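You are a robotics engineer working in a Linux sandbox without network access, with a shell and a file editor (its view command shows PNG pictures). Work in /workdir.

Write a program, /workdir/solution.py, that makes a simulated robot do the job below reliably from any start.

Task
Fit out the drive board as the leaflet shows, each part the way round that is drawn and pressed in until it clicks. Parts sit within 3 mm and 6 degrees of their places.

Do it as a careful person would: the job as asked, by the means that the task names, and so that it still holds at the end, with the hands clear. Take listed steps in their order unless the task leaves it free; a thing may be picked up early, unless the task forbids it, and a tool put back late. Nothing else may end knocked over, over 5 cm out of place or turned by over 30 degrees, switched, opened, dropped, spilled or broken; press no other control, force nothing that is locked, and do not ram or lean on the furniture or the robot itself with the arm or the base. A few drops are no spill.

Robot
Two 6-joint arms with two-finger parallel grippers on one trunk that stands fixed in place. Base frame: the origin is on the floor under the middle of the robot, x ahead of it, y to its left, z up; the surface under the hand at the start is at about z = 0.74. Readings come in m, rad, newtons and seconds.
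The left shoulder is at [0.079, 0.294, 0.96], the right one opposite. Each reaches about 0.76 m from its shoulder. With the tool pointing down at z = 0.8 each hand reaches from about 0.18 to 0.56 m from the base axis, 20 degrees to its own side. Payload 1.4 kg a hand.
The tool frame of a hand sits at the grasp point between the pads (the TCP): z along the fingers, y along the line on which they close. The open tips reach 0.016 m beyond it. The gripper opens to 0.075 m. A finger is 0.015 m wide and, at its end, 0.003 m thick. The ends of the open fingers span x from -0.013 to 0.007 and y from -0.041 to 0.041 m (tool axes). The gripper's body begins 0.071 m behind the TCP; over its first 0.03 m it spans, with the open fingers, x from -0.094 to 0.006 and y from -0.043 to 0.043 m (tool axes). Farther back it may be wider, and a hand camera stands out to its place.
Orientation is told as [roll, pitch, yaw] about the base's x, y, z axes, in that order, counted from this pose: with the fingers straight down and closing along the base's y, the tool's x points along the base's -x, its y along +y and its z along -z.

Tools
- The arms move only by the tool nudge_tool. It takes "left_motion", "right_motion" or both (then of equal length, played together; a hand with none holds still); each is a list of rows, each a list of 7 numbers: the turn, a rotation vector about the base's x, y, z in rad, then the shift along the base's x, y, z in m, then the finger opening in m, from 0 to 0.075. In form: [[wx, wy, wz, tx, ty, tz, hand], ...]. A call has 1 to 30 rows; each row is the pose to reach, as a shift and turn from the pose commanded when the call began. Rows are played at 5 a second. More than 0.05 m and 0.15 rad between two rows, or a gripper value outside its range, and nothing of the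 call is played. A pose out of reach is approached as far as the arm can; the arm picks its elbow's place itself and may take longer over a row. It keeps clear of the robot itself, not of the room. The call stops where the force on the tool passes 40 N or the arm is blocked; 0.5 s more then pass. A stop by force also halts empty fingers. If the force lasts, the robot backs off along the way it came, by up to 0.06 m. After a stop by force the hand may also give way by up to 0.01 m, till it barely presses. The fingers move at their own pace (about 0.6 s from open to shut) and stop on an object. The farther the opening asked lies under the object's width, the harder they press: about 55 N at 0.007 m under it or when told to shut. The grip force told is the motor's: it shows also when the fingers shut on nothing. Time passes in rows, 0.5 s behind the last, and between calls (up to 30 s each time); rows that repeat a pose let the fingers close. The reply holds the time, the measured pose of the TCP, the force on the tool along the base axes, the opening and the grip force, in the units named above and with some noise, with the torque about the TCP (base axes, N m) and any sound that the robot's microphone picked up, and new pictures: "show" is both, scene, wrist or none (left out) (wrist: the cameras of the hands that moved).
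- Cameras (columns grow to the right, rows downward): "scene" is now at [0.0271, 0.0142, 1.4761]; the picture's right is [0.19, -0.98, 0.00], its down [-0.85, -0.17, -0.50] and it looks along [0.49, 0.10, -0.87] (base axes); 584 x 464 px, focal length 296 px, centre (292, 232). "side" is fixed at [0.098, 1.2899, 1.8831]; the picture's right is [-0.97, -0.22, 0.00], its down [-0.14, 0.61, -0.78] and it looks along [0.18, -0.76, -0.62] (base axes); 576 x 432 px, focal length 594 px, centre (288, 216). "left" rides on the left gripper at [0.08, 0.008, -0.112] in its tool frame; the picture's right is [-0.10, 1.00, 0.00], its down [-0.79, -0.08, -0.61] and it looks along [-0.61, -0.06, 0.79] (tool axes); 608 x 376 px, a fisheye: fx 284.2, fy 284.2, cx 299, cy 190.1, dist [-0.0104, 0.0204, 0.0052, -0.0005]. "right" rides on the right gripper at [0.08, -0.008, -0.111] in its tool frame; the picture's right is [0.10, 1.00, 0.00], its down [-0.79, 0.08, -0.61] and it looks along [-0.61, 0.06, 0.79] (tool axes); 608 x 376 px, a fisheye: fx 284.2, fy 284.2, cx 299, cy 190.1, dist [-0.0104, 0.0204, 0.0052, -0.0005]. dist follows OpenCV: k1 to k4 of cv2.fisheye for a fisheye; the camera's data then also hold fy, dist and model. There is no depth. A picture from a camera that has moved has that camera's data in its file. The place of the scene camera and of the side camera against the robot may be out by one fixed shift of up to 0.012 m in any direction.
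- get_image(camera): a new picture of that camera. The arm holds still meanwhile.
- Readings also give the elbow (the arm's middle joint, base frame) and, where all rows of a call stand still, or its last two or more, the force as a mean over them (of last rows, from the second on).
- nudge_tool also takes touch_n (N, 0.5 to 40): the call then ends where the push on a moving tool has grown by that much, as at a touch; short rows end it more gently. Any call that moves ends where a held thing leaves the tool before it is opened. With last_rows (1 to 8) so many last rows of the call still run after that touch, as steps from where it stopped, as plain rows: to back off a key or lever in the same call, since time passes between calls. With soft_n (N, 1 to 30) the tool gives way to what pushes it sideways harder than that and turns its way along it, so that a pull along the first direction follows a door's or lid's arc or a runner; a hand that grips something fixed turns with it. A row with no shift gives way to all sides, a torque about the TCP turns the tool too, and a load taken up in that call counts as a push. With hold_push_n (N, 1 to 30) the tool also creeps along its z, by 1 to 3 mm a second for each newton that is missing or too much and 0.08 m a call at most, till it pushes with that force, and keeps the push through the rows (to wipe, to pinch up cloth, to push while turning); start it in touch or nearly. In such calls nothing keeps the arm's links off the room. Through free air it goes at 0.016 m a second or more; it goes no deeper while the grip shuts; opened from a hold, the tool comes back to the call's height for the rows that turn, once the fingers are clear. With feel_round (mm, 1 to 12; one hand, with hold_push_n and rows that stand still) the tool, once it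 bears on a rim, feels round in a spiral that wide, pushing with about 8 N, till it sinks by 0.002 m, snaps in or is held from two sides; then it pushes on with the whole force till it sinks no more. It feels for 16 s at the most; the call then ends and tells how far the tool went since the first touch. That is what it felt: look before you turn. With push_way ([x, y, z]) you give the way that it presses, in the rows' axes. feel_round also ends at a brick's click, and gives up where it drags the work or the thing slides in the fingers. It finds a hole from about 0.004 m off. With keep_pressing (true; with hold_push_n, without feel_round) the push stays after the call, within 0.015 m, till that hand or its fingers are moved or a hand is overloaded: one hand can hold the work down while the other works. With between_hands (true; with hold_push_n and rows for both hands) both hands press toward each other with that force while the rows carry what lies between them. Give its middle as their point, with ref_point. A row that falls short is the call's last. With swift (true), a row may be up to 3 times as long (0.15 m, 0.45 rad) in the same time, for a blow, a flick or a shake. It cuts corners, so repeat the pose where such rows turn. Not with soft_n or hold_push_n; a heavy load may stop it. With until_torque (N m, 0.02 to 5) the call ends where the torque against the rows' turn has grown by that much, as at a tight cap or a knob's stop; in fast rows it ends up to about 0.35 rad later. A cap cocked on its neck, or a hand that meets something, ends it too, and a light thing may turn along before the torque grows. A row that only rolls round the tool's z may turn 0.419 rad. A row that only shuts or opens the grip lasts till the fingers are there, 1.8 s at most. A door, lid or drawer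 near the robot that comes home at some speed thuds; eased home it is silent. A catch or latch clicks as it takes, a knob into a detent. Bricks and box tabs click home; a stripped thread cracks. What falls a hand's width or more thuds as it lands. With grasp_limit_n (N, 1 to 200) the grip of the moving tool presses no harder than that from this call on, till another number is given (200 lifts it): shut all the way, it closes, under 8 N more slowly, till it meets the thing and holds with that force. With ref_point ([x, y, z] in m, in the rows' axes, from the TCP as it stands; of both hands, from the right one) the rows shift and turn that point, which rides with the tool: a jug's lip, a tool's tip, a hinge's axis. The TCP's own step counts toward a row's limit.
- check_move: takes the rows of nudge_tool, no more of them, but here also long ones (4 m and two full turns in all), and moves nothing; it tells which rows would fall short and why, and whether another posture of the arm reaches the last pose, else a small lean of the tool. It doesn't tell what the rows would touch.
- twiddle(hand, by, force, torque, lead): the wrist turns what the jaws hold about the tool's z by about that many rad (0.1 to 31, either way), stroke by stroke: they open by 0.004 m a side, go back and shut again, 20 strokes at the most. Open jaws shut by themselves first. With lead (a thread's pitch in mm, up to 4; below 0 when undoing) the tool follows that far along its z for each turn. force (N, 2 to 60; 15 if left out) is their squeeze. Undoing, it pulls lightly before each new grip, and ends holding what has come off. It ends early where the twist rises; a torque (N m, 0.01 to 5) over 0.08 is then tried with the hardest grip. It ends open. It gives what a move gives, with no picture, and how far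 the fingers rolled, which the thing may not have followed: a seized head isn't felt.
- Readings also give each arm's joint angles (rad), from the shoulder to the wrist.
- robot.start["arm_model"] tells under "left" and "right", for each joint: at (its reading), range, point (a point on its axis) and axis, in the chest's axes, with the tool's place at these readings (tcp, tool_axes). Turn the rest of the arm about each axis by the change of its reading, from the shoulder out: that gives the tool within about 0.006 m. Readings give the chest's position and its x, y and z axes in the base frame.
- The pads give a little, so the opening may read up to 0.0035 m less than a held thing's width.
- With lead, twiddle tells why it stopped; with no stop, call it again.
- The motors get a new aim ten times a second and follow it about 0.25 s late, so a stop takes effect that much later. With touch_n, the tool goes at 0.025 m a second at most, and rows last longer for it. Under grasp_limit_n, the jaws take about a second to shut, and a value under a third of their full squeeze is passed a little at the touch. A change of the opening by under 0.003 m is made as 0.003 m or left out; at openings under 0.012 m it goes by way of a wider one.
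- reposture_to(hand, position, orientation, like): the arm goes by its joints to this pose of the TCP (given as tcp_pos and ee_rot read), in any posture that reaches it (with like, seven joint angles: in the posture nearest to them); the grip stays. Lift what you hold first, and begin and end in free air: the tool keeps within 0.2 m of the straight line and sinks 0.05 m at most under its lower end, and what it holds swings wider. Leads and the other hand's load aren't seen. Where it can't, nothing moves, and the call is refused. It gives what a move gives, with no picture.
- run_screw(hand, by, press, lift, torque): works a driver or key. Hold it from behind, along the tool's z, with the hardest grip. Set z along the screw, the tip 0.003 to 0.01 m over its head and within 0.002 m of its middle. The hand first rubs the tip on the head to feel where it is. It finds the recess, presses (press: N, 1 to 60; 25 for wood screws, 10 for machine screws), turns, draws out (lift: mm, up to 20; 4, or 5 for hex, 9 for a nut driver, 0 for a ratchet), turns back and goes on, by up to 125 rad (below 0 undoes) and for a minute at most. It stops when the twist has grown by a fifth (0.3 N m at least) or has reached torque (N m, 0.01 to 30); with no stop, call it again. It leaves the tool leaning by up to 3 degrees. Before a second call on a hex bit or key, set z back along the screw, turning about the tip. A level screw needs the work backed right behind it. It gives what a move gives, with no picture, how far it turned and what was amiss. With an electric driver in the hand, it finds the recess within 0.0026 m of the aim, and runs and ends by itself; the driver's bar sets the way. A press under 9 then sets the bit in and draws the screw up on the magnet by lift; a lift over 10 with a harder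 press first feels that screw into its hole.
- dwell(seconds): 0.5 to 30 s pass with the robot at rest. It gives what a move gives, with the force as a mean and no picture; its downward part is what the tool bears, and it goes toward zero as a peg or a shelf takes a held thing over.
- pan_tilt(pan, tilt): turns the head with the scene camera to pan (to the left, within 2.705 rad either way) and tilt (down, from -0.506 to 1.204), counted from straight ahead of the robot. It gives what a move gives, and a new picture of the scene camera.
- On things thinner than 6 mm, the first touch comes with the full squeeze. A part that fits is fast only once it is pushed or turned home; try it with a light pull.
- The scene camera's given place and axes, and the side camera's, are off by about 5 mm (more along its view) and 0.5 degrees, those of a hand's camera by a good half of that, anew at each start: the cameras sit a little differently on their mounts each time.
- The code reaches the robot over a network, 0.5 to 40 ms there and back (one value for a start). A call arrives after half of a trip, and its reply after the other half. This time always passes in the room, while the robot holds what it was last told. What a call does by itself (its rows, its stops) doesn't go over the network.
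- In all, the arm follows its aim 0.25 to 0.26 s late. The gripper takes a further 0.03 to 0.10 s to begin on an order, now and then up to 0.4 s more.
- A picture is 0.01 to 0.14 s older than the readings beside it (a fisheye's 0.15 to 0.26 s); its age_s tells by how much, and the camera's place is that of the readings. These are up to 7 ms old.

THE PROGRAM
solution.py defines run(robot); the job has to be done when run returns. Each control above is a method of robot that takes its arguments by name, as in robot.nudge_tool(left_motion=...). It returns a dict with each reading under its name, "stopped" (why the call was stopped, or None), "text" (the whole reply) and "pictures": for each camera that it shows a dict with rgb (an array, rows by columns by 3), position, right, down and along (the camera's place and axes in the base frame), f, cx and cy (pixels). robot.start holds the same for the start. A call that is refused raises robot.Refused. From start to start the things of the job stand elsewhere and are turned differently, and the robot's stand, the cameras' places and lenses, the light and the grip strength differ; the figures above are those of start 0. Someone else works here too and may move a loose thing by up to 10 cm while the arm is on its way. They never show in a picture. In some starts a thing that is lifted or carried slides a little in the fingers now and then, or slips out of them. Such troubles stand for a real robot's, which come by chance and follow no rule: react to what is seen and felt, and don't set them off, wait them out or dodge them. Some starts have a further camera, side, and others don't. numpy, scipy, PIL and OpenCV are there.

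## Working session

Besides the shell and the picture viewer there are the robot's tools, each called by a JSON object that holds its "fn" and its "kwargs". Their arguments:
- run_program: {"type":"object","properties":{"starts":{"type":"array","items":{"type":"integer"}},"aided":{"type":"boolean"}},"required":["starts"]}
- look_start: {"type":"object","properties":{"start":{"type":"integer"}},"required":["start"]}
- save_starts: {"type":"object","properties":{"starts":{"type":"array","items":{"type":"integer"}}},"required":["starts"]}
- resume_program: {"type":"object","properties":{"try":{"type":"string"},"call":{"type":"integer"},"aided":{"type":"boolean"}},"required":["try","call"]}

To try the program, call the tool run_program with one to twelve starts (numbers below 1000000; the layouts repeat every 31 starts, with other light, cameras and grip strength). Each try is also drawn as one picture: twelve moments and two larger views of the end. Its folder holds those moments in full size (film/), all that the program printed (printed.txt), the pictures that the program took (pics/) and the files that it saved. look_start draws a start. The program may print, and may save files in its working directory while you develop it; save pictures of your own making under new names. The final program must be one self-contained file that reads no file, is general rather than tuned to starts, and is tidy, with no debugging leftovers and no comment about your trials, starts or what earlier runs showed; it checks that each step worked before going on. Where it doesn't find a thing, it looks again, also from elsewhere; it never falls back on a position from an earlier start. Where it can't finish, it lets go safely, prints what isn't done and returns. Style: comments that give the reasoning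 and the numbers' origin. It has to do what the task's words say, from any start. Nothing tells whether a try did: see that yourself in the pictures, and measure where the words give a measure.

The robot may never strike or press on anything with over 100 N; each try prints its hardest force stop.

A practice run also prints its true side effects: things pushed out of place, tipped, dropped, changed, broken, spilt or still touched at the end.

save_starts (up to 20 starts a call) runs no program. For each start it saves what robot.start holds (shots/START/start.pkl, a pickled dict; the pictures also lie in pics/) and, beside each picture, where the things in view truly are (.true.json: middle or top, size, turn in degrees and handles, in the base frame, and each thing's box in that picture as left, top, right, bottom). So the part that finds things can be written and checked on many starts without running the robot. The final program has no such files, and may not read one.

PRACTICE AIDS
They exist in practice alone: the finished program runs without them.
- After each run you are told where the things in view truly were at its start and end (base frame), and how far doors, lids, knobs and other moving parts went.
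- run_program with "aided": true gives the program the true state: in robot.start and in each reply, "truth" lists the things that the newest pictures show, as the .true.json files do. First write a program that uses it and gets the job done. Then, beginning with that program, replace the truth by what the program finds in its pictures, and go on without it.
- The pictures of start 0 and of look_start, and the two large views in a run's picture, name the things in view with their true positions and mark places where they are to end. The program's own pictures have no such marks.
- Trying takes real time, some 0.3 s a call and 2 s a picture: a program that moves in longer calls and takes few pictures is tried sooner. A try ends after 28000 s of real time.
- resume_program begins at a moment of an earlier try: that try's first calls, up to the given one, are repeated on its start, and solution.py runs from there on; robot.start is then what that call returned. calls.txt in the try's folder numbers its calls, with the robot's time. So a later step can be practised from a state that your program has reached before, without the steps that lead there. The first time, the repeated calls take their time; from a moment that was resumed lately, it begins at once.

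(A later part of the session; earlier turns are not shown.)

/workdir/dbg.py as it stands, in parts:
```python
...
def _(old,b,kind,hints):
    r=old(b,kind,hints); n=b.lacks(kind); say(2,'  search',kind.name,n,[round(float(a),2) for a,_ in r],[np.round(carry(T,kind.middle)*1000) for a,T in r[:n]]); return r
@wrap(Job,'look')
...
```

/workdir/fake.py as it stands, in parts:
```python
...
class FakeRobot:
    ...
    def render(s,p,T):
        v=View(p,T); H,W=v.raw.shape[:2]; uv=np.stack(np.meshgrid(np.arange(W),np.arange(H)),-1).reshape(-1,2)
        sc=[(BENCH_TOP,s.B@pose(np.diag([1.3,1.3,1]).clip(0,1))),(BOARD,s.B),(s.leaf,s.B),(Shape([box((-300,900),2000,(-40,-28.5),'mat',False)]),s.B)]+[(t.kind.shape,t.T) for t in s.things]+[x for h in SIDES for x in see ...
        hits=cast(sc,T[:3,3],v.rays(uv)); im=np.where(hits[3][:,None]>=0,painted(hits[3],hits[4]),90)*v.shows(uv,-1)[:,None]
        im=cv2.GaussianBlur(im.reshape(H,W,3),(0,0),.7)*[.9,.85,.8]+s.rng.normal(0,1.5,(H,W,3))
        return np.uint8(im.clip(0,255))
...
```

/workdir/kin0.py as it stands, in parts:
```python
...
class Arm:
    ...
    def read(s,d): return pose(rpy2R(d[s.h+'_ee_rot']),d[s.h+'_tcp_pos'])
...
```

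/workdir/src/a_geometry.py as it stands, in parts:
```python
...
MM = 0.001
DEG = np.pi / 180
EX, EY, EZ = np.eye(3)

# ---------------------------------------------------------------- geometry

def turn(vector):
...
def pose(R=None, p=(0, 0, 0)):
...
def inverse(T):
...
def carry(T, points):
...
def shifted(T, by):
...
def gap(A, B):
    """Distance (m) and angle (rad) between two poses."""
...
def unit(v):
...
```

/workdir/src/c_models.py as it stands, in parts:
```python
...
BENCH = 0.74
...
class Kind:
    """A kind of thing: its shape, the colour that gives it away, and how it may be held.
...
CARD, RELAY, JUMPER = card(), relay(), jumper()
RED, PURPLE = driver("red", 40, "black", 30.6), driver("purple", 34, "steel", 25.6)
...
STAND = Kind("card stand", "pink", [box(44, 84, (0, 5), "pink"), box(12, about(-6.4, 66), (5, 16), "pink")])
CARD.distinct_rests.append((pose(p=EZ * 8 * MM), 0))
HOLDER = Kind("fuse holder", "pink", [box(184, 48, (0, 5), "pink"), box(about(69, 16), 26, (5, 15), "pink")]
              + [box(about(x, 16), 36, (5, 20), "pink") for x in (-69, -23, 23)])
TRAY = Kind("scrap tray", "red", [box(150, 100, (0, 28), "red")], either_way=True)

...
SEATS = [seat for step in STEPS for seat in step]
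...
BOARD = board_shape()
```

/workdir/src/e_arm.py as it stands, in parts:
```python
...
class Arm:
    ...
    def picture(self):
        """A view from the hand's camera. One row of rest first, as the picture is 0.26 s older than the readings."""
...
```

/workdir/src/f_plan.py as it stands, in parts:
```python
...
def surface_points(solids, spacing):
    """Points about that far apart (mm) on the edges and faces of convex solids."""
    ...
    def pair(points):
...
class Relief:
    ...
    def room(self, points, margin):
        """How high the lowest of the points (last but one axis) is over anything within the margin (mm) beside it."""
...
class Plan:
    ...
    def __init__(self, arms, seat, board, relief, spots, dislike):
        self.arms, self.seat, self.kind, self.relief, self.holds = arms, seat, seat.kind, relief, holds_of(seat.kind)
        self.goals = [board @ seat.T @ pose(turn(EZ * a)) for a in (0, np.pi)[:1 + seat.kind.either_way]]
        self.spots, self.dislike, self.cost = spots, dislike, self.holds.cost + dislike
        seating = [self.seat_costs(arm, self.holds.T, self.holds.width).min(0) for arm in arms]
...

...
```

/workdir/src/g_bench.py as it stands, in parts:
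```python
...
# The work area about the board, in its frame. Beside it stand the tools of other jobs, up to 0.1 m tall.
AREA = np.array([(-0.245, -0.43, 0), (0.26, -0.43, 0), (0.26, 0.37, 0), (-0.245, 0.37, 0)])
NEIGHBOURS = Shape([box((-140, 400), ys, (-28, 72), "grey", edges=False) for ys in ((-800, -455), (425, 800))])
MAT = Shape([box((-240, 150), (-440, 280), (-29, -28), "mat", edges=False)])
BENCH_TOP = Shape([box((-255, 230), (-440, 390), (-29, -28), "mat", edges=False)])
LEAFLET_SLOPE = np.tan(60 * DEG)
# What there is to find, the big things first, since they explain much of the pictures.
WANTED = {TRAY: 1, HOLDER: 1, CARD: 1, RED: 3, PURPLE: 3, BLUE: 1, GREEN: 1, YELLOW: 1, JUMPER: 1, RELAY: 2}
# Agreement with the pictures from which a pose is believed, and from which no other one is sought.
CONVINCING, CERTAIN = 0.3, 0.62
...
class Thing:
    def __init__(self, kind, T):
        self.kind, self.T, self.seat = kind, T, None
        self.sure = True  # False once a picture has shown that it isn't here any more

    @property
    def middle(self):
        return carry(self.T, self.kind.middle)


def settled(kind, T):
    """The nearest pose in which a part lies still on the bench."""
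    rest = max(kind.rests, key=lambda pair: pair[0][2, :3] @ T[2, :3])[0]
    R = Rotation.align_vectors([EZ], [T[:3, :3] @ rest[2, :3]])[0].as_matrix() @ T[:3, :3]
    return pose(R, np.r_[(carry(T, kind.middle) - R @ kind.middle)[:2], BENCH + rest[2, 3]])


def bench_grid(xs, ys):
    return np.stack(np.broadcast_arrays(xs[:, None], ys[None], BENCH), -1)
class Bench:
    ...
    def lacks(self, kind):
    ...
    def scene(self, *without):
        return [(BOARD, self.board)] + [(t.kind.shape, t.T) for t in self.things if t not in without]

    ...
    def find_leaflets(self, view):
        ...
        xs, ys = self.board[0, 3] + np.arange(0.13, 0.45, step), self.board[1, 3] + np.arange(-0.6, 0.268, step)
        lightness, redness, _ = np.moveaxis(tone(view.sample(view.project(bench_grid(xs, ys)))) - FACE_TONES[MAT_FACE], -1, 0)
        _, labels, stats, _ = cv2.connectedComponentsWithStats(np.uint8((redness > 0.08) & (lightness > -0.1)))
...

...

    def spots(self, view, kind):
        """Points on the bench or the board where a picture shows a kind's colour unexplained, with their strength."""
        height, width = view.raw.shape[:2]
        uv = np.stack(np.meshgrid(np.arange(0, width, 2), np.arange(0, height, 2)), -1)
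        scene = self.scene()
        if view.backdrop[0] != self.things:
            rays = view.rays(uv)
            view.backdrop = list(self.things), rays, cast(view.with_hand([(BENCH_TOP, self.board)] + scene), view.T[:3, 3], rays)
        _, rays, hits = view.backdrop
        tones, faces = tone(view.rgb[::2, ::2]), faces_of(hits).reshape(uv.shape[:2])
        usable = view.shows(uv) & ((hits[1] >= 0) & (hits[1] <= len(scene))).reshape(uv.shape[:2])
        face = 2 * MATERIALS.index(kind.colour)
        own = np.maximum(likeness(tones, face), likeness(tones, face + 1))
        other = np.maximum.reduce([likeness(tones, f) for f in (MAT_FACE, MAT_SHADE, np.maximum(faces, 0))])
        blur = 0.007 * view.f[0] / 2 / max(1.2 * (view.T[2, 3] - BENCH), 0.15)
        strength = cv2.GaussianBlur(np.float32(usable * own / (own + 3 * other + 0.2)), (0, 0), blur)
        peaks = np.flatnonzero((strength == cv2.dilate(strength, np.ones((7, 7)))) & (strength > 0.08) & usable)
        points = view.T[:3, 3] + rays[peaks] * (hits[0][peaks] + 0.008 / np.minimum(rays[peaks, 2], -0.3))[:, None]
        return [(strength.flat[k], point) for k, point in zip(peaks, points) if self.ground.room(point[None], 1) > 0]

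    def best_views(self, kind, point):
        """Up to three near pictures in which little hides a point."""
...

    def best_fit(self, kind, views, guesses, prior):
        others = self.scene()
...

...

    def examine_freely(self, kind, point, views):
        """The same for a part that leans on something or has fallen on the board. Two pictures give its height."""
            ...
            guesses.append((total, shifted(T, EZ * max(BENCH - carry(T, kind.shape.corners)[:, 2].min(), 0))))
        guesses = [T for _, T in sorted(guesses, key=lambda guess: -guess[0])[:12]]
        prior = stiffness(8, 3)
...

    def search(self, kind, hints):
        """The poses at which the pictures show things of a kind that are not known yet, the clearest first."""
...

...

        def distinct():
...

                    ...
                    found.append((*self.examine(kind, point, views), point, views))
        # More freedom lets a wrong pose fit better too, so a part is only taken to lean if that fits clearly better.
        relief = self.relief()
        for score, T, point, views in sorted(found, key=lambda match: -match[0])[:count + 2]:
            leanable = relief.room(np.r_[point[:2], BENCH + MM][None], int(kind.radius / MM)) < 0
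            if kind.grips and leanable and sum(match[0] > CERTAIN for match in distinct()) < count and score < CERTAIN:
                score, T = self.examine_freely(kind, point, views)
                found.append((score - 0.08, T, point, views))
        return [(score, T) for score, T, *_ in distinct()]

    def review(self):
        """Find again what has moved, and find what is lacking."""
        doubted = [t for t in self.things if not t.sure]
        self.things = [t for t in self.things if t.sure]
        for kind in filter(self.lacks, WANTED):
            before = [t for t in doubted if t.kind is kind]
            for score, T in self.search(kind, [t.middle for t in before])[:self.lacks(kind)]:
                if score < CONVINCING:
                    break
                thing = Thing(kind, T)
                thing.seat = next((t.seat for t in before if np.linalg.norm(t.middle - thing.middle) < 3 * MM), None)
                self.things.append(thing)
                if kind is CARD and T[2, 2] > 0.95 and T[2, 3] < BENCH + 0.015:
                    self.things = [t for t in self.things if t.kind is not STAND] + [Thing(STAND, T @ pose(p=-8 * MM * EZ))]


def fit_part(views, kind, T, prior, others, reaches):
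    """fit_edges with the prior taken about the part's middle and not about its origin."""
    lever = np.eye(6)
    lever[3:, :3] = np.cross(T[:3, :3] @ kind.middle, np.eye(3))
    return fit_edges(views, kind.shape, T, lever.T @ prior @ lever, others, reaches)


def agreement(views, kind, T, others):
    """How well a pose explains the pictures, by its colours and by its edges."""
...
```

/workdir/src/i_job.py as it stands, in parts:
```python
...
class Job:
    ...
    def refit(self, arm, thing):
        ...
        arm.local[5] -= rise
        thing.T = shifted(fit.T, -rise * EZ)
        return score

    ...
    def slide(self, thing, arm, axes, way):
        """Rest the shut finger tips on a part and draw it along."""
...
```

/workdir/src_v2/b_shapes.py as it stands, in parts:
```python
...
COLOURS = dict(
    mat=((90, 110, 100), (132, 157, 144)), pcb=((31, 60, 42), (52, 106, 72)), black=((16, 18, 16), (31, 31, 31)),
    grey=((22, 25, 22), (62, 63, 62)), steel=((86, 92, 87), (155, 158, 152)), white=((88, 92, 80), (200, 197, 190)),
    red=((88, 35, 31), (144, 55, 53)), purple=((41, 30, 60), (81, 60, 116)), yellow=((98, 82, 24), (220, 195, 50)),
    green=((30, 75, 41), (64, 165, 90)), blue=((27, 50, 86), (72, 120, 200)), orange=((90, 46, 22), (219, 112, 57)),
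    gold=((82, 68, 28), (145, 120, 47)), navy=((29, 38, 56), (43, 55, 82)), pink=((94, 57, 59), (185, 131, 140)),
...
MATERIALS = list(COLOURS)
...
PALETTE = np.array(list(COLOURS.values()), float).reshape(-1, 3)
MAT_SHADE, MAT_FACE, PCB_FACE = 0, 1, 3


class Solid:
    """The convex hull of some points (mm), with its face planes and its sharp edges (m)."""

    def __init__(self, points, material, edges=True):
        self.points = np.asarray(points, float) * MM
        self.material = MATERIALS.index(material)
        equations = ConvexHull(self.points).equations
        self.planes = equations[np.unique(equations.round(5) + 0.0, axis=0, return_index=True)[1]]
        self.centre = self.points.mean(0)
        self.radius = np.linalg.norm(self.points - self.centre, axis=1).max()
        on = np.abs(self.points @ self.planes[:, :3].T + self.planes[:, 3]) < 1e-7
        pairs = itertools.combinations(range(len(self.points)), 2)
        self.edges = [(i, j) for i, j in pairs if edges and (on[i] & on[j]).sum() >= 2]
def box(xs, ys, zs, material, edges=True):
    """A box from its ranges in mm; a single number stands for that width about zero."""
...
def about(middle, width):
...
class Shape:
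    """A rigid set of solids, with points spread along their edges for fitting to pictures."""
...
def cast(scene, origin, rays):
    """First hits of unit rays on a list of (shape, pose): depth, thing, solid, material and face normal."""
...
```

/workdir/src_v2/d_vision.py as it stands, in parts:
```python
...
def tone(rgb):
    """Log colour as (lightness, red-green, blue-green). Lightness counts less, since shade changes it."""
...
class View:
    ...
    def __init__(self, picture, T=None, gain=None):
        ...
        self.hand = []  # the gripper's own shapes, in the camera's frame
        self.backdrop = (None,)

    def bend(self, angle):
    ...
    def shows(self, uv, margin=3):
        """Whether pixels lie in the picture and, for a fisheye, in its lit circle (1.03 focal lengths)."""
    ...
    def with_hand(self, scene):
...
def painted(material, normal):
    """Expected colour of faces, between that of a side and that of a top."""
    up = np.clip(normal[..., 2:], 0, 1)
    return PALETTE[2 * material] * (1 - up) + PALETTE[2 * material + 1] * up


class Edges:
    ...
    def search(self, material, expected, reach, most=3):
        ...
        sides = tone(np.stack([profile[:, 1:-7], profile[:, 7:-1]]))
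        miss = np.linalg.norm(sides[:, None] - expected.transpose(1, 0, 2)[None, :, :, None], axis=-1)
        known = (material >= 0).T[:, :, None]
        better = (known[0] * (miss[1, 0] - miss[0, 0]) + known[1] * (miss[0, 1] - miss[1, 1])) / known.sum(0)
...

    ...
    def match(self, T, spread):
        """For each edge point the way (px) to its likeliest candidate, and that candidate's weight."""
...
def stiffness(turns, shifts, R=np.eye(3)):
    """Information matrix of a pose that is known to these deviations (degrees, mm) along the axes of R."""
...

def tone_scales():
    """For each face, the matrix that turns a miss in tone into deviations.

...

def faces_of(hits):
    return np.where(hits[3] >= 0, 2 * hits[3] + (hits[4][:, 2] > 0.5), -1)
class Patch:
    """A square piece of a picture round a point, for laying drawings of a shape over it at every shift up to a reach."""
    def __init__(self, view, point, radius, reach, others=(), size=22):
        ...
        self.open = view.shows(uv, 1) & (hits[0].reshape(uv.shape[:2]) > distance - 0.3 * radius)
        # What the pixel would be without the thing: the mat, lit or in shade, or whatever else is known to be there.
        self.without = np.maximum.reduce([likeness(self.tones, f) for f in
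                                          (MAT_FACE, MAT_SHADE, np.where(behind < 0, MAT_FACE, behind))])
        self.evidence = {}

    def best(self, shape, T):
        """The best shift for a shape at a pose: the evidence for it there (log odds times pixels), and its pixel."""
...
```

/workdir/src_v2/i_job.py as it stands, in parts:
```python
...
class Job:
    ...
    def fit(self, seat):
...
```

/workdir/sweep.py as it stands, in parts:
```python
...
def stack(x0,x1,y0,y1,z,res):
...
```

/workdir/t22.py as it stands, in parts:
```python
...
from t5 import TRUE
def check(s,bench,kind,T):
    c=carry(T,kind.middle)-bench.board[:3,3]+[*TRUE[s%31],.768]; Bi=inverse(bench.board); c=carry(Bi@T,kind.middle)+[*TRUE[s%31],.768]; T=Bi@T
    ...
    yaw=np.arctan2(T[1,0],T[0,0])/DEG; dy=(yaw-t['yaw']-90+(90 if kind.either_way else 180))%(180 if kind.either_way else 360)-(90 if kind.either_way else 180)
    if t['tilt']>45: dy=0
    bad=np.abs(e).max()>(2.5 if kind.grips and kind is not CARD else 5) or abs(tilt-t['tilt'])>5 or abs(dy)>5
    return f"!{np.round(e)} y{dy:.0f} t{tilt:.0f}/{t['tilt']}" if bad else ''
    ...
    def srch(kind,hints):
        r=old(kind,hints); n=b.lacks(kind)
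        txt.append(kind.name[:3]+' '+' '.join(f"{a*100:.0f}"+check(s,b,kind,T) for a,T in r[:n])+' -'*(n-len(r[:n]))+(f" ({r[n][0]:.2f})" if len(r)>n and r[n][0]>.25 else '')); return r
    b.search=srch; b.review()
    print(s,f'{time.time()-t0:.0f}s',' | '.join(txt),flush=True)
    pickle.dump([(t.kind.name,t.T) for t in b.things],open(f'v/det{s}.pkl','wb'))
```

View /workdir/v/a.png

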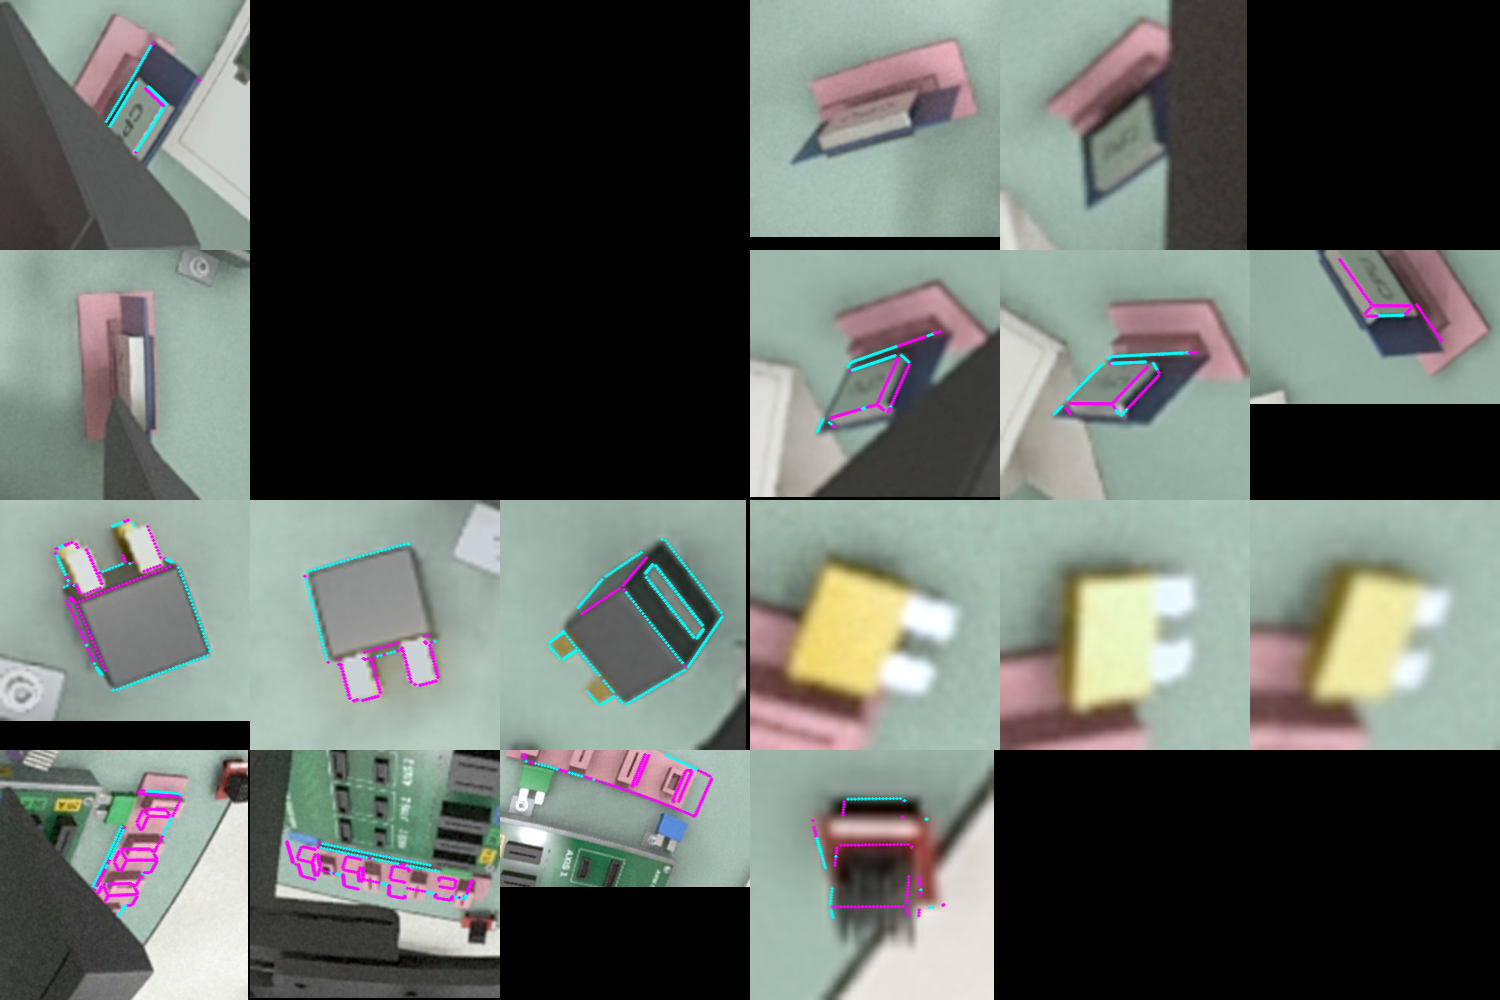

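```bash
cd /workdir && python3 - <<'E'
p='src/b_shapes.py'; s=open(p).read()
s=s.replace('''MAT_SHADE, MAT_FACE, PCB_FACE = 0, 1, 3
''','''MAT_SHADE, MAT_FACE, PCB_FACE = 0, 1, 3


def looks_of(material):
    """A material's side and top as usual, and in two rarer looks: tops glare in the lamp, and metal mirrors the mat."""
    side, top = np.array(COLOURS[material], float)
    if material in ("steel", "gold"):
        return [side, (side + COLOURS["mat"][1]) / 2, 0.9 * PALETTE[MAT_FACE]], [top, top + 50, (250, 250, 245)]
    glare = 0 if material in ("mat", "finger") else 35
    return [side] * 3, [top, top + glare, top + 2.3 * glare]


LOOKS = np.array([looks_of(material) for material in MATERIALS]).reshape(-1, 3, 3)
LOOK_ODDS = np.float32([1, 0.7, 0.5])
''')
open(p,'w').write(s)

p='src/d_vision.py'; s=open(p).read()
s=s.replace('''    """Expected colour of faces, between that of a side and that of a top."""
    up = np.clip(normal[..., 2:], 0, 1)
    return PALETTE[2 * material] * (1 - up) + PALETTE[2 * material + 1] * up
''','''    """Expected colours of faces in each of their looks, between those of a side and those of a top."""
    up = np.clip(normal[..., 2:, None], 0, 1)
    return LOOKS[2 * material] * (1 - up) + LOOKS[2 * material + 1] * up
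''')
s=s.replace('''        miss = np.linalg.norm(sides[:, None] - expected.transpose(1, 0, 2)[None, :, :, None], axis=-1)
''','''        misses = sides[:, None, None] - np.float32(expected).transpose(1, 2, 0, 3)[None, :, :, :, None]
        miss = (np.sqrt(np.einsum("...k,...k", misses, misses)) + 0.2 * (1 - LOOK_ODDS)[:, None, None]).min(2)
''')
a=s.index('def tone_scales'); b=s.index('def faces_of')
s=s[:a]+'''def tone_scale(face, colour):
    """The matrix that turns a miss in tone from a face's colour into deviations.

    Gloss and the camera's saturation change a colour's strength by a quarter, its hue much less. Dark faces are noisy,
    and light differs most on metal and on sides. The mat is the colour that pictures are balanced on.
    """
    _, a, b = tone(colour)
    strength, noise = np.hypot(a, b), 2.5 / (colour.mean() + 14)
    light = 0.2 if MATERIALS[face // 2] in ("steel", "gold", "black", "finger") or face % 2 == 0 else 0.16
    spread = (light, 0.06, 0.04) if face <= MAT_FACE else (light, 0.035 + noise + 0.27 * strength, 0.035 + noise + 0.08 * strength)
    c, s = unit(np.array([a + 1e-6, b]))
    return np.array([[1, 0, 0], [0, c, s], [0, -s, c]]) / np.array(spread)[:, None]


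LOOK_TONES = np.float32(tone(LOOKS))
LOOK_SCALES = np.float32([[tone_scale(face, colour) for colour in looks] for face, looks in enumerate(LOOKS)])


def likeness(tones, face):
    """How much (0 to 1) some tones look like a face."""
    misses = [(tones - usual) @ scale.T for usual, scale in zip(LOOK_TONES[face], LOOK_SCALES[face])]
    return np.maximum.reduce([odds * np.exp(-0.5 * np.einsum("...k,...k", m, m)) for odds, m in zip(LOOK_ODDS, misses)])


def ordinariness(tones, faces):
    """How much pixels look like the mat, lit or in shade, or like whatever else is known to be there."""
    result = np.maximum(likeness(tones, MAT_FACE), likeness(tones, MAT_SHADE))
    for face in np.unique(faces[faces > MAT_FACE]):
        where = faces == face
        result[where] = np.maximum(result[where], likeness(tones[where], face))
    return result


'''+s[b:]
s=s.replace('''        # What the pixel would be without the thing: the mat, lit or in shade, or whatever else is known to be there.
        self.without = np.maximum.reduce([likeness(self.tones, f) for f in
                                          (MAT_FACE, MAT_SHADE, np.where(behind < 0, MAT_FACE, behind))])
        self.evidence = {}
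''','''        self.without, self.evidence = ordinariness(self.tones, behind), {}
''')
s=s.rstrip('\n')+'''

    def preference(self, shape, A, B):
        """How much better pose A explains the colours than pose B, where both cover the picture."""
        inner = np.s_[self.play:-self.play, self.play:-self.play]
        hits = [cast([(shape, T)], self.view.T[:3, 3], self.rays) for T in (A, B)]
        misses = [((tone(painted(h[3], h[4])[:, 0]) - self.tones[inner].reshape(-1, 3)) ** 2).sum(1) for h in hits]
        both = (hits[0][3] >= 0) & (hits[1][3] >= 0) & self.open[inner].ravel()
        return (misses[1] - misses[0])[both].sum() * self.stride ** 2


'''
open(p,'w').write(s)

p='src/c_models.py'; s=open(p).read()
s=s.replace('''CARD.distinct_rests.append((pose(p=EZ * 8 * MM), 0))
''','''IN_STAND = pose(p=EZ * 8 * MM)
''')
s=s.replace('''TRAY = Kind("scrap tray", "red", [box(150, 100, (0, 28), "red")], either_way=True)''',
'''TRAY = Kind("scrap tray", "red", [box(144, 94, (0, 3), "red", edges=False)]
            + [box(150, about(y, 3), (0, 28), "red") for y in (-48.5, 48.5)]
            + [box(about(x, 3), 94, (0, 28), "red") for x in (-73.5, 73.5)], either_way=True)''')
open(p,'w').write(s)
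p='src/a_geometry.py'; s=open(p).read()
s=s.replace('''EX, EY, EZ = np.eye(3)
''','''EX, EY, EZ = np.eye(3)
HALF_TURN = np.diag([-1.0, -1.0, 1.0, 1.0])
''')
open(p,'w').write(s)
p='src/f_plan.py'; s=open(p).read()
s=s.replace('''[board @ seat.T @ pose(turn(EZ * a)) for a in (0, np.pi)[:1 + seat.kind.either_way]]''','''[board @ seat.T, board @ seat.T @ HALF_TURN][:1 + seat.kind.either_way]''')
open(p,'w').write(s)

p='src/g_bench.py'; s=open(p).read()
s=s.replace('''BENCH_TOP =''','''NEXT_TABLE = Shape([box((-255, 400), (303, 800), (-29, -28), "white", edges=False)])
BENCH_TOP =''').replace("box((-255, 230), (-440, 390), (-29, -28)","box((-255, 230), (-440, 400), (-29, -27.9)")
s=s.replace("WANTED = {TRAY: 1, HOLDER: 1, CARD: 1,","WANTED = {TRAY: 1, HOLDER: 1, STAND: 1, CARD: 1,")
s=s.replace('''        self.sure = True  # False once a picture has shown that it isn't here any more
''','''        self.sure = True  # False once a picture has shown that it isn't here any more
        self.facing = 0  # the evidence so far that it is this way round
''')
s=s.replace('''        return carry(self.T, self.kind.middle)

''','''        return carry(self.T, self.kind.middle)

    def check_way_round(self, views, others):
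        """A driver's outline is the same both ways round, so its stripe is weighed by itself."""
        if self.kind in (RED, PURPLE):
            patches = [Patch(view, self.middle, self.kind.radius, MM, others, size=40) for view in views]
            self.facing += sum(patch.preference(self.kind.shape, self.T, self.T @ HALF_TURN) for patch in patches)
            if self.facing < 0:
                self.T, self.facing = self.T @ HALF_TURN, -self.facing

''',1)
s=s.replace("return [(BOARD, self.board)] + [(t.kind","return [(BOARD, self.board), (NEXT_TABLE, self.board)] + [(t.kind")
s=s.replace("FACE_TONES[MAT_FACE]","LOOK_TONES[MAT_FACE, 0]")
a=s.index('    def spots(self'); b=s.index('    def best_views')
s=s[:a]+'''    def spots(self, view, kind):
        """Points on the bench or the board where a picture shows a kind's colour unexplained, with their strength."""
        height, width = view.raw.shape[:2]
        uv = np.stack(np.meshgrid(np.arange(0, width, 2), np.arange(0, height, 2)), -1)
        rays, tones = view.rays(uv), tone(view.rgb[::2, ::2])
        hits = cast(view.with_hand(self.scene()), view.T[:3, 3], rays)
        depth = np.minimum(hits[0], (BENCH - view.T[2, 3]) / np.minimum(rays[:, 2], -1e-3))
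        points = view.T[:3, 3] + rays * (depth + 0.008 / np.minimum(rays[:, 2], -0.3))[:, None]
        on_board = carry(inverse(self.board), points)[:, :2]
        usable = ((on_board > AREA[0]) & (on_board < AREA[1])).all(1) & (hits[1] < len(self.scene()))
        usable = view.shows(uv) & (usable & (self.ground.room(points[:, None], 1) > 0)).reshape(uv.shape[:2])
        face = 2 * MATERIALS.index(kind.colour)
        own = np.maximum(likeness(tones, face), likeness(tones, face + 1))
        other = ordinariness(tones, faces_of(hits).reshape(uv.shape[:2]))
        blur = 0.007 * view.f[0] / 2 / max(1.2 * (view.T[2, 3] - BENCH), 0.15)
        strength = cv2.GaussianBlur(np.float32(usable * own / (own + 3 * other + 0.2)), (0, 0), blur)
        peaks = (strength == cv2.dilate(strength, np.ones((7, 7)))) & (strength > 0.08) & usable
        return [(strength.flat[k], points[k]) for k in np.flatnonzero(peaks)]

'''+s[b:]
a=s.index('    def best_fit(self'); b=s.index('    def examine_freely')
s=s[:a]+'''    def slots(self, kind):
        """Poses in which a part may stand upright in something."""
        if kind is CARD:
            in_stand = [t.T @ way @ IN_STAND for t in self.things if t.kind is STAND for way in (np.eye(4), HALF_TURN)]
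            return in_stand + [self.board @ SEATS[0].T]
        return [self.board @ seat.T for seat in SEATS if seat.kind is kind]

    def best_fit(self, kind, views, guesses, prior):
        """Fit each guess and choose the best. Outside a slot, a pose that cuts into something counts less."""
        others, relief, found = self.scene(), self.relief(), []
        core = kind.middle + 0.88 * (outline_of(kind) - kind.middle)
        for T in guesses:
            T = fit_part(views, kind, T, prior, others, (6, 3)).T
            slotted = any(gap(T, slot) < (0.014, 0) and T[2, 2] > 0.95 for slot in self.slots(kind))
            sunk = 0 if slotted else max(-relief.room(carry(T, core), 0) - MM, 0)
            found.append((agreement(views, kind, T, others) - min(sunk / 0.015, 0.4), T))
        return max(found, key=lambda pair: pair[0])

    def examine(self, kind, point, views):
        """How well the pictures agree with a thing lying near a point, or standing in a slot there, and its pose."""
        guesses = [T for T in self.slots(kind) if np.linalg.norm((T[:3, 3] - point)[:2]) < kind.radius]
        for view in views[:2]:
            found = []
            for rest, _ in kind.distinct_rests:
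                middle = carry(rest, kind.middle)
                patch = Patch(view, np.r_[point[:2], BENCH + middle[2]], kind.radius, max(0.02, 0.9 * kind.radius), self.scene())
                # Steps of heading that move the thing's ends by about 6 mm.
                for heading in np.linspace(0, 2 * np.pi, 4 * int(kind.radius / 0.004), endpoint=False):
                    T = pose(turn(EZ * heading), np.r_[point[:2], BENCH]) @ shifted(rest, -middle * [1, 1, 0])
                    found.append(patch.slide(kind.shape, T)[1:])
            guesses += [T for _, T in sorted(found, key=lambda guess: -guess[0])[:4]]
        return self.best_fit(kind, views, guesses, stiffness((0.5, 0.5, 8), (4, 4, 0.7)))

'''+s[b:]
a=s.index('        # More freedom lets'); b=s.index('def fit_part')
s=s[:a]+'''        relief = self.relief()
        for score, T, point, views in sorted(found, key=lambda match: -match[0])[:count + 2] if kind.grips else ():
            wanted = sum(match[0] > max(score, CERTAIN) for match in distinct()) < count
            if wanted and relief.room(carry(T, outline_of(kind)) * [1, 1, 0] + EZ * (BENCH + MM), 3) < 0:
                # More freedom lets a wrong pose fit better too, so a part is only taken to lean if that is clearly better.
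                score, T = self.examine_freely(kind, carry(T, kind.middle) if score > CONVINCING else point, views, T)
                found.append((score - 0.06, T, point, views))
        return [(score, T, views) for score, T, _, views in distinct()]

    def review(self):
        """Find again what has moved, and find what is lacking."""
        doubted = [t for t in self.things if not t.sure]
        if any(t.kind is CARD and not t.seat and t.T[2, 2] > 0.95 for t in doubted):
            doubted += [t for t in self.things if t.kind is STAND]
        self.things = [t for t in self.things if t not in doubted]
        for kind in filter(self.lacks, WANTED):
            before = [t for t in doubted if t.kind is kind]
            hints = [t.middle for t in before] + [t.middle for t in self.things if (kind, t.kind) == (CARD, STAND)]
            for score, T, views in self.search(kind, hints)[:self.lacks(kind)]:
                if score > CONVINCING:
                    thing = Thing(kind, T)
                    thing.seat = next((t.seat for t in before if np.linalg.norm(t.middle - thing.middle) < 3 * MM), None)
                    thing.check_way_round(views, self.scene())
                    self.things.append(thing)


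@functools.cache
def outline_of(kind):
    return surface_points(kind.shape.solids, 5)


'''+s[b:]
s=s.replace("def examine_freely(self, kind, point, views):","def examine_freely(self, kind, point, views, lying):")
s=s.replace("guesses = [T for _, T in sorted(guesses, key=lambda guess: -guess[0])[:12]]","guesses = [T for _, T in sorted(guesses, key=lambda guess: -guess[0])[:10]] + [lying, shifted(lying, 3 * MM * EZ)]")
s=s.replace("AREA = np.array([(-0.245, -0.43, 0), (0.26, -0.43, 0), (0.26, 0.37, 0), (-0.245, 0.37, 0)])","AREA = np.array([(-0.26, -0.44), (0.25, 0.4)])")
import re
s=re.sub(r"BENCH_TOP = .*\n","",s)
open(p,'w').write(s)
p='src/d_vision.py'; s=open(p).read(); s=s.replace("        self.backdrop = (None,)\n",""); open(p,'w').write(s)
p='src/i_job.py'; s=open(p).read()
s=s.replace('''        thing.T = shifted(fit.T, -rise * EZ)
''','''        thing.T = fit.T
        thing.check_way_round([view], others)
        thing.T = shifted(thing.T, -rise * EZ)
''')
open(p,'w').write(s)
p='t22.py'; s=open(p).read(); s=s.replace("for a,T in r[:n]","for a,T,_ in r[:n]").replace("print(s,f'{time.time()-t0:.0f}s',' | '.join(txt),flush=True)","print(s,f'{time.time()-t0:.0f}s',' | '.join(txt),'FACING',[f'{t.facing:.0f}'+check(s,b,t.kind,t.T) for t in b.things if t.facing],flush=True)").replace("check(s,b,kind,T) for a,T,_","check(s,b,kind,T,True) for a,T,_").replace("def check(s,bench,kind,T):","def check(s,bench,kind,T,sym=False):").replace("if t['tilt']>45: dy=0","if t['tilt']>45: dy=0\n    if sym and kind is not CARD: dy=(dy+90)%180-90")
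open(p,'w').write(s)
p='dbg.py'; s=open(p).read(); s=s.replace("for a,_ in r]","for a,*_ in r]").replace("for a,T in r[:n]","for a,T,_ in r[:n]"); open(p,'w').write(s)
p='fake.py'; s=open(p).read(); s=s.replace("(BENCH_TOP,s.B@pose(np.diag([1.3,1.3,1]).clip(0,1))),","(NEXT_TABLE,s.B),").replace("painted(hits[3],hits[4]),90","painted(hits[3],hits[4])[:,0],90"); open(p,'w').write(s)
E
grep -n AREA src/*.py | head -5
(python3 t22.py 12 8 2 5 9 12 14 15 > v/o1.txt 2>&1 &  python3 t22.py 12 8 16 19 21 11 25 27 > v/o2.txt 2>&1; wait); cat v/o1.txt v/o2.txt
```

```text
src/g_bench.py:7:AREA = np.array([(-0.26, -0.44), (0.25, 0.4)])
src/g_bench.py:95:        sheets = (labels > 0) & (stats[labels, cv2.CC_STAT_AREA] * step ** 2 > 0.008)
src/g_bench.py:156:        usable = ((on_board > AREA[0]) & (on_board < AREA[1])).all(1) & (hits[1] < len(self.scene()))
2 111s scr 72 | fus 96 | car 59 | pro 54 | red 77 73 67 | pur 91 80 71 | blu 86 | gre 87 | yel 90 | loo 104 | rel 90 83 FACING ['167', '227', '326', '168', '64', '109']
5 84s scr 70 | fus 103 (0.47) | car 59 | pro 97 | red 74 67 67 | pur 78 75 74 | blu 80 | gre 87 (0.50) | yel 84 | loo 97 | rel 77 76 (0.34) FACING ['282', '193', '207', '70', '89', '150']
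9 79s scr 69 | fus 100 | car 64 | pro 73 | red 76 75 70 | pur 94 85 74 (0.26) | blu 92 | gre 93 | yel 97 | loo 98 | rel 93 89 FACING ['301', '196', '244', '162', '94', '195']
12 78s scr 73 | fus 90 (0.27) | car 66 | pro 76 | red 84 80 77 | pur 79 75 71 (0.37) | blu 80 | gre 69 | yel 75 | loo 88 | rel 90 89 FACING ['256', '228', '216', '75', '146', '123']
14 104s scr 78![13. -1.  1.] y-0 t0/0 | fus 77 | car 68 | pro 41 | red 70 70 53 | pur 77 68 67 | blu 82 | gre 82 | yel 45 | loo 91 | rel 84 81 FACING ['196', '261', '96', '139', '139', '89']
15 90s scr 77 | fus 92 | car 65 | pro 75 (0.62) | red 79 76 71 | pur 86 74 71 (0.25) | blu 95 | gre 85 | yel 78 | loo 100 | rel 94 80 FACING ['113', '328', '213', '210', '164', '92']
16 106s scr 74 | fus 90 (0.54) | car 74 (0.25) | pro 45![  8. -17.  23.] y-1 t117/1 | red 68 63 62 | pur 80 77 65 | blu 77 | gre 77 | yel 92 | loo 105 | rel 104 80 FACING ['256', '102', '276', '171', '260', '155']
19 91s scr 77 | fus 95 | car 76 | pro 50![ -1. -13.  17.] y-0 t102/1 | red 81 79 76 | pur 88 81 79 (0.30) | blu 79 | gre 86 | yel 74 | loo 93 | rel 94 83 FACING ['216', '261', '287', '144', '128', '145']
21 85s scr 74![14. -1.  1.] y-0 t0/0 | fus 93 | car 64 | pro 92 | red 75 73 73 | pur 90 83 76 | blu 68 | gre 59 | yel 83 | loo 101 | rel 98 93 FACING ['314', '342', '304', '182', '82', '153']
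11 91s scr 85 | fus 93 | car 69 | pro 50 | red 78 74 70 | pur 77 75 71 (0.28) | blu 86 | gre 91 | yel 96 | loo 94 | rel 106 102 FACING ['166', '210', '186', '63', '140', '146']
25 95s scr 71 | fus 89 | car 68 | pro 72 | red 80 76 56 (0.26) | pur 86 82 72 | blu 89 | gre 98 | yel 93 | loo 91 | rel 96 96 FACING ['232', '12', '86', '135', '173', '111']
27 85s scr 82 | fus 102 | car 76 | pro 90 | red 94 86 82 | pur 98 86 85 (0.30) | blu 89 | gre 82 | yel 87 | loo 96 | rel 102 92 FACING ['136', '198', '236', '136', '128', '96']
```

```bash
cd /workdir && ls && wc -l src/*.py && cat build.sh && cat src/a_geometry.py src/b_shapes.py
```

```text
__pycache__
board.pkl
board2.pkl
build.sh
dbg.py
dev.py
ex1.py
ex2.py
ex3.py
ex4.py
ex5.py
ex6.py
ex7.py
ex8.py
fake.py
fitboard.py
fitfing.py
fitparts.py
kin0.py
lg.py
mont.py
pics
rec.py
runs
sfm.pkl
sfm.py
shots
solution.py
src
src_v1
src_v2
start0
sweep.py
t.py
t1.py
t10.py
t11.py
t12.py
t13.py
t14.py
t15.py
t16.py
t17.py
t18.py
t19.py
t2.py
t20.py
t21.py
t22.py
t23.py
t3.py
t4.py
t5.py
t6.py
t7.py
t8.py
t9.py
truths.py
v
    82 src/a_geometry.py
    96 src/b_shapes.py
   157 src/c_models.py
   260 src/d_vision.py
   264 src/e_arm.py
   403 src/f_plan.py
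   301 src/g_bench.py
   109 src/h_travel.py
   422 src/i_job.py
    11 src/j_run.py
  2105 total
#!/bin/sh
cd /workdir; cat src/*.py "$@" > solution.py; python3 -m py_compile solution.py
import functools
import itertools

import cv2
import numpy as np
from scipy.ndimage import median_filter, minimum_filter
from scipy.spatial import ConvexHull
from scipy.spatial.distance import cdist
from scipy.spatial.transform import Rotation

MM = 0.001
DEG = np.pi / 180
EX, EY, EZ = np.eye(3)
HALF_TURN = np.diag([-1.0, -1.0, 1.0, 1.0])

# ---------------------------------------------------------------- geometry


def turn(vector):
    return cv2.Rodrigues(np.asarray(vector, float))[0]


def turn_vector(R):
    return Rotation.from_matrix(R[:3, :3]).as_rotvec()


def pose(R=None, p=(0, 0, 0)):
    T = np.eye(4)
    if R is not None:
        T[:3, :3] = R
    T[:3, 3] = p
    return T


def poses(R, p):
    """A flat stack of poses from stacks of axes and of places that broadcast against each other."""
    T = np.zeros((*np.broadcast_shapes(R.shape[:-2], p.shape[:-1]), 4, 4))
    T[..., :3, :3], T[..., :3, 3], T[..., 3, 3] = R, p, 1
    return T.reshape(-1, 4, 4)


def inverse(T):
    return pose(T[:3, :3].T, -T[:3, :3].T @ T[:3, 3])


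def carry(T, points):
    return np.asarray(points, float) @ T[:3, :3].T + T[:3, 3]


def carry_all(stack, points):
    stack = np.float32(stack)
    return np.float32(points) @ stack[:, :3, :3].transpose(0, 2, 1) + stack[:, None, :3, 3]


def turned(T, vector, about):
    """T turned about a point of the outer frame."""
    return pose(turn(vector), about) @ shifted(T, -about)


def shifted(T, by):
    return pose(T[:3, :3], T[:3, 3] + by)


def twisted(T, twist):
    """T turned by twist[:3] about its own origin and shifted by twist[3:], both in the outer frame."""
    return pose(turn(twist[:3]) @ T[:3, :3], T[:3, 3] + twist[3:])


def twist_between(A, B):
    return np.r_[turn_vector(B[:3, :3] @ A[:3, :3].T), B[:3, 3] - A[:3, 3]]


def gap(A, B):
    """Distance (m) and angle (rad) between two poses."""
    twist = twist_between(A, B)
    return np.linalg.norm(twist[3:]), np.linalg.norm(twist[:3])


def unit(v):
    return v / (np.linalg.norm(v, axis=-1, keepdims=True) + 1e-12)


# ---------------------------------------------------------------- shapes made of convex solids

# Typical colours (RGB) of each material on upright faces and on top, in pictures that are balanced on the bench mat.
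COLOURS = dict(
    mat=((90, 110, 100), (132, 157, 144)), pcb=((31, 60, 42), (52, 106, 72)), black=((16, 18, 16), (31, 31, 31)),
    grey=((22, 25, 22), (62, 63, 62)), steel=((86, 92, 87), (155, 158, 152)), white=((88, 92, 80), (200, 197, 190)),
    red=((88, 35, 31), (144, 55, 53)), purple=((41, 30, 60), (81, 60, 116)), yellow=((98, 82, 24), (220, 195, 50)),
    green=((30, 75, 41), (64, 165, 90)), blue=((27, 50, 86), (72, 120, 200)), orange=((90, 46, 22), (219, 112, 57)),
    gold=((82, 68, 28), (145, 120, 47)), navy=((29, 38, 56), (43, 55, 82)), pink=((94, 57, 59), (185, 131, 140)),
    socket=((18, 55, 25), (70, 140, 88)), finger=((44, 45, 44), (52, 53, 52)), wire=((60, 25, 22), (108, 55, 46)))
MATERIALS = list(COLOURS)
# A face is a material on an upright side (even numbers) or on top (odd ones).
PALETTE = np.array(list(COLOURS.values()), float).reshape(-1, 3)
MAT_SHADE, MAT_FACE, PCB_FACE = 0, 1, 3


def looks_of(material):
    """A material's side and top as usual, and in two rarer looks: tops glare in the lamp, and metal mirrors the mat."""
    side, top = np.array(COLOURS[material], float)
    if material in ("steel", "gold"):
        return [side, (side + COLOURS["mat"][1]) / 2, 0.9 * PALETTE[MAT_FACE]], [top, top + 50, (250, 250, 245)]
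    glare = 0 if material in ("mat", "finger") else 35
    return [side] * 3, [top, top + glare, top + 2.3 * glare]


LOOKS = np.array([looks_of(material) for material in MATERIALS]).reshape(-1, 3, 3)
LOOK_ODDS = np.float32([1, 0.7, 0.5])


class Solid:
    """The convex hull of some points (mm), with its face planes and its sharp edges (m)."""

    def __init__(self, points, material, edges=True):
        self.points = np.asarray(points, float) * MM
        self.material = MATERIALS.index(material)
        equations = ConvexHull(self.points).equations
        self.planes = equations[np.unique(equations.round(5) + 0.0, axis=0, return_index=True)[1]]
        self.centre = self.points.mean(0)
        self.radius = np.linalg.norm(self.points - self.centre, axis=1).max()
        on = np.abs(self.points @ self.planes[:, :3].T + self.planes[:, 3]) < 1e-7
        pairs = itertools.combinations(range(len(self.points)), 2)
        self.edges = [(i, j) for i, j in pairs if edges and (on[i] & on[j]).sum() >= 2]


def box(xs, ys, zs, material, edges=True):
    """A box from its ranges in mm; a single number stands for that width about zero."""
    spans = [(-s / 2, s / 2) if np.isscalar(s) else s for s in (xs, ys, zs)]
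    return Solid(list(itertools.product(*spans)), material, edges)


def about(middle, width):
    return middle - width / 2, middle + width / 2


class Shape:
    """A rigid set of solids, with points spread along their edges for fitting to pictures."""

    def __init__(self, solids, spacing=1.5):
        self.solids = solids
        self.corners = np.vstack([s.points for s in solids])
        self.centres = np.array([s.centre for s in solids])
        self.radii = np.array([s.radius for s in solids])
        rows = [np.zeros((0, 7))]
        for k, s in enumerate(solids):
            for i, j in s.edges:
                a, b = s.points[i], s.points[j]
                n = int(min(np.linalg.norm(b - a) / (spacing * MM), 60))
                f = (np.arange(n)[:, None] + 1) / (n + 1)
                rows.append(np.c_[a + f * (b - a), np.tile(unit(b - a), (n, 1)), np.full(n, k)])
        rows = np.vstack(rows)
        self.edge_points, self.edge_ways, self.edge_solid = rows[:, :3], rows[:, 3:6], rows[:, 6].astype(int)


def cast(scene, origin, rays):
    """First hits of unit rays on a list of (shape, pose): depth, thing, solid, material and face normal."""
    n = len(rays)
    depth, normal = np.full(n, np.inf), np.zeros((n, 3))
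    thing, solid, material = np.full((3, n), -1)
    for number, (shape, T) in enumerate(scene):
        o, d = (origin - T[:3, 3]) @ T[:3, :3], rays @ T[:3, :3]
        to = shape.centres - o
        reach = np.sqrt(np.maximum((to ** 2).sum(1) - shape.radii ** 2, 0))
        near = to @ d.T >= np.where(reach > 0, reach, -np.inf)[:, None]
        for k in np.flatnonzero(near.any(1)):
            s, idx = shape.solids[k], np.flatnonzero(near[k])
            rate = s.planes[:, :3] @ d[idx].T + 1e-15
            t = -(s.planes[:, :3] @ o + s.planes[:, 3])[:, None] / rate
            enter = np.where(rate < 0, t, -np.inf)
            first = enter.max(0)
            hit = (first < np.where(rate > 0, t, np.inf).min(0)) & (first > 0) & (first < depth[idx])
            idx = idx[hit]
            depth[idx], thing[idx], solid[idx], material[idx] = first[hit], number, k, s.material
            normal[idx] = s.planes[enter[:, hit].argmax(0), :3] @ T[:3, :3].T
    return depth, thing, solid, material, normal
```

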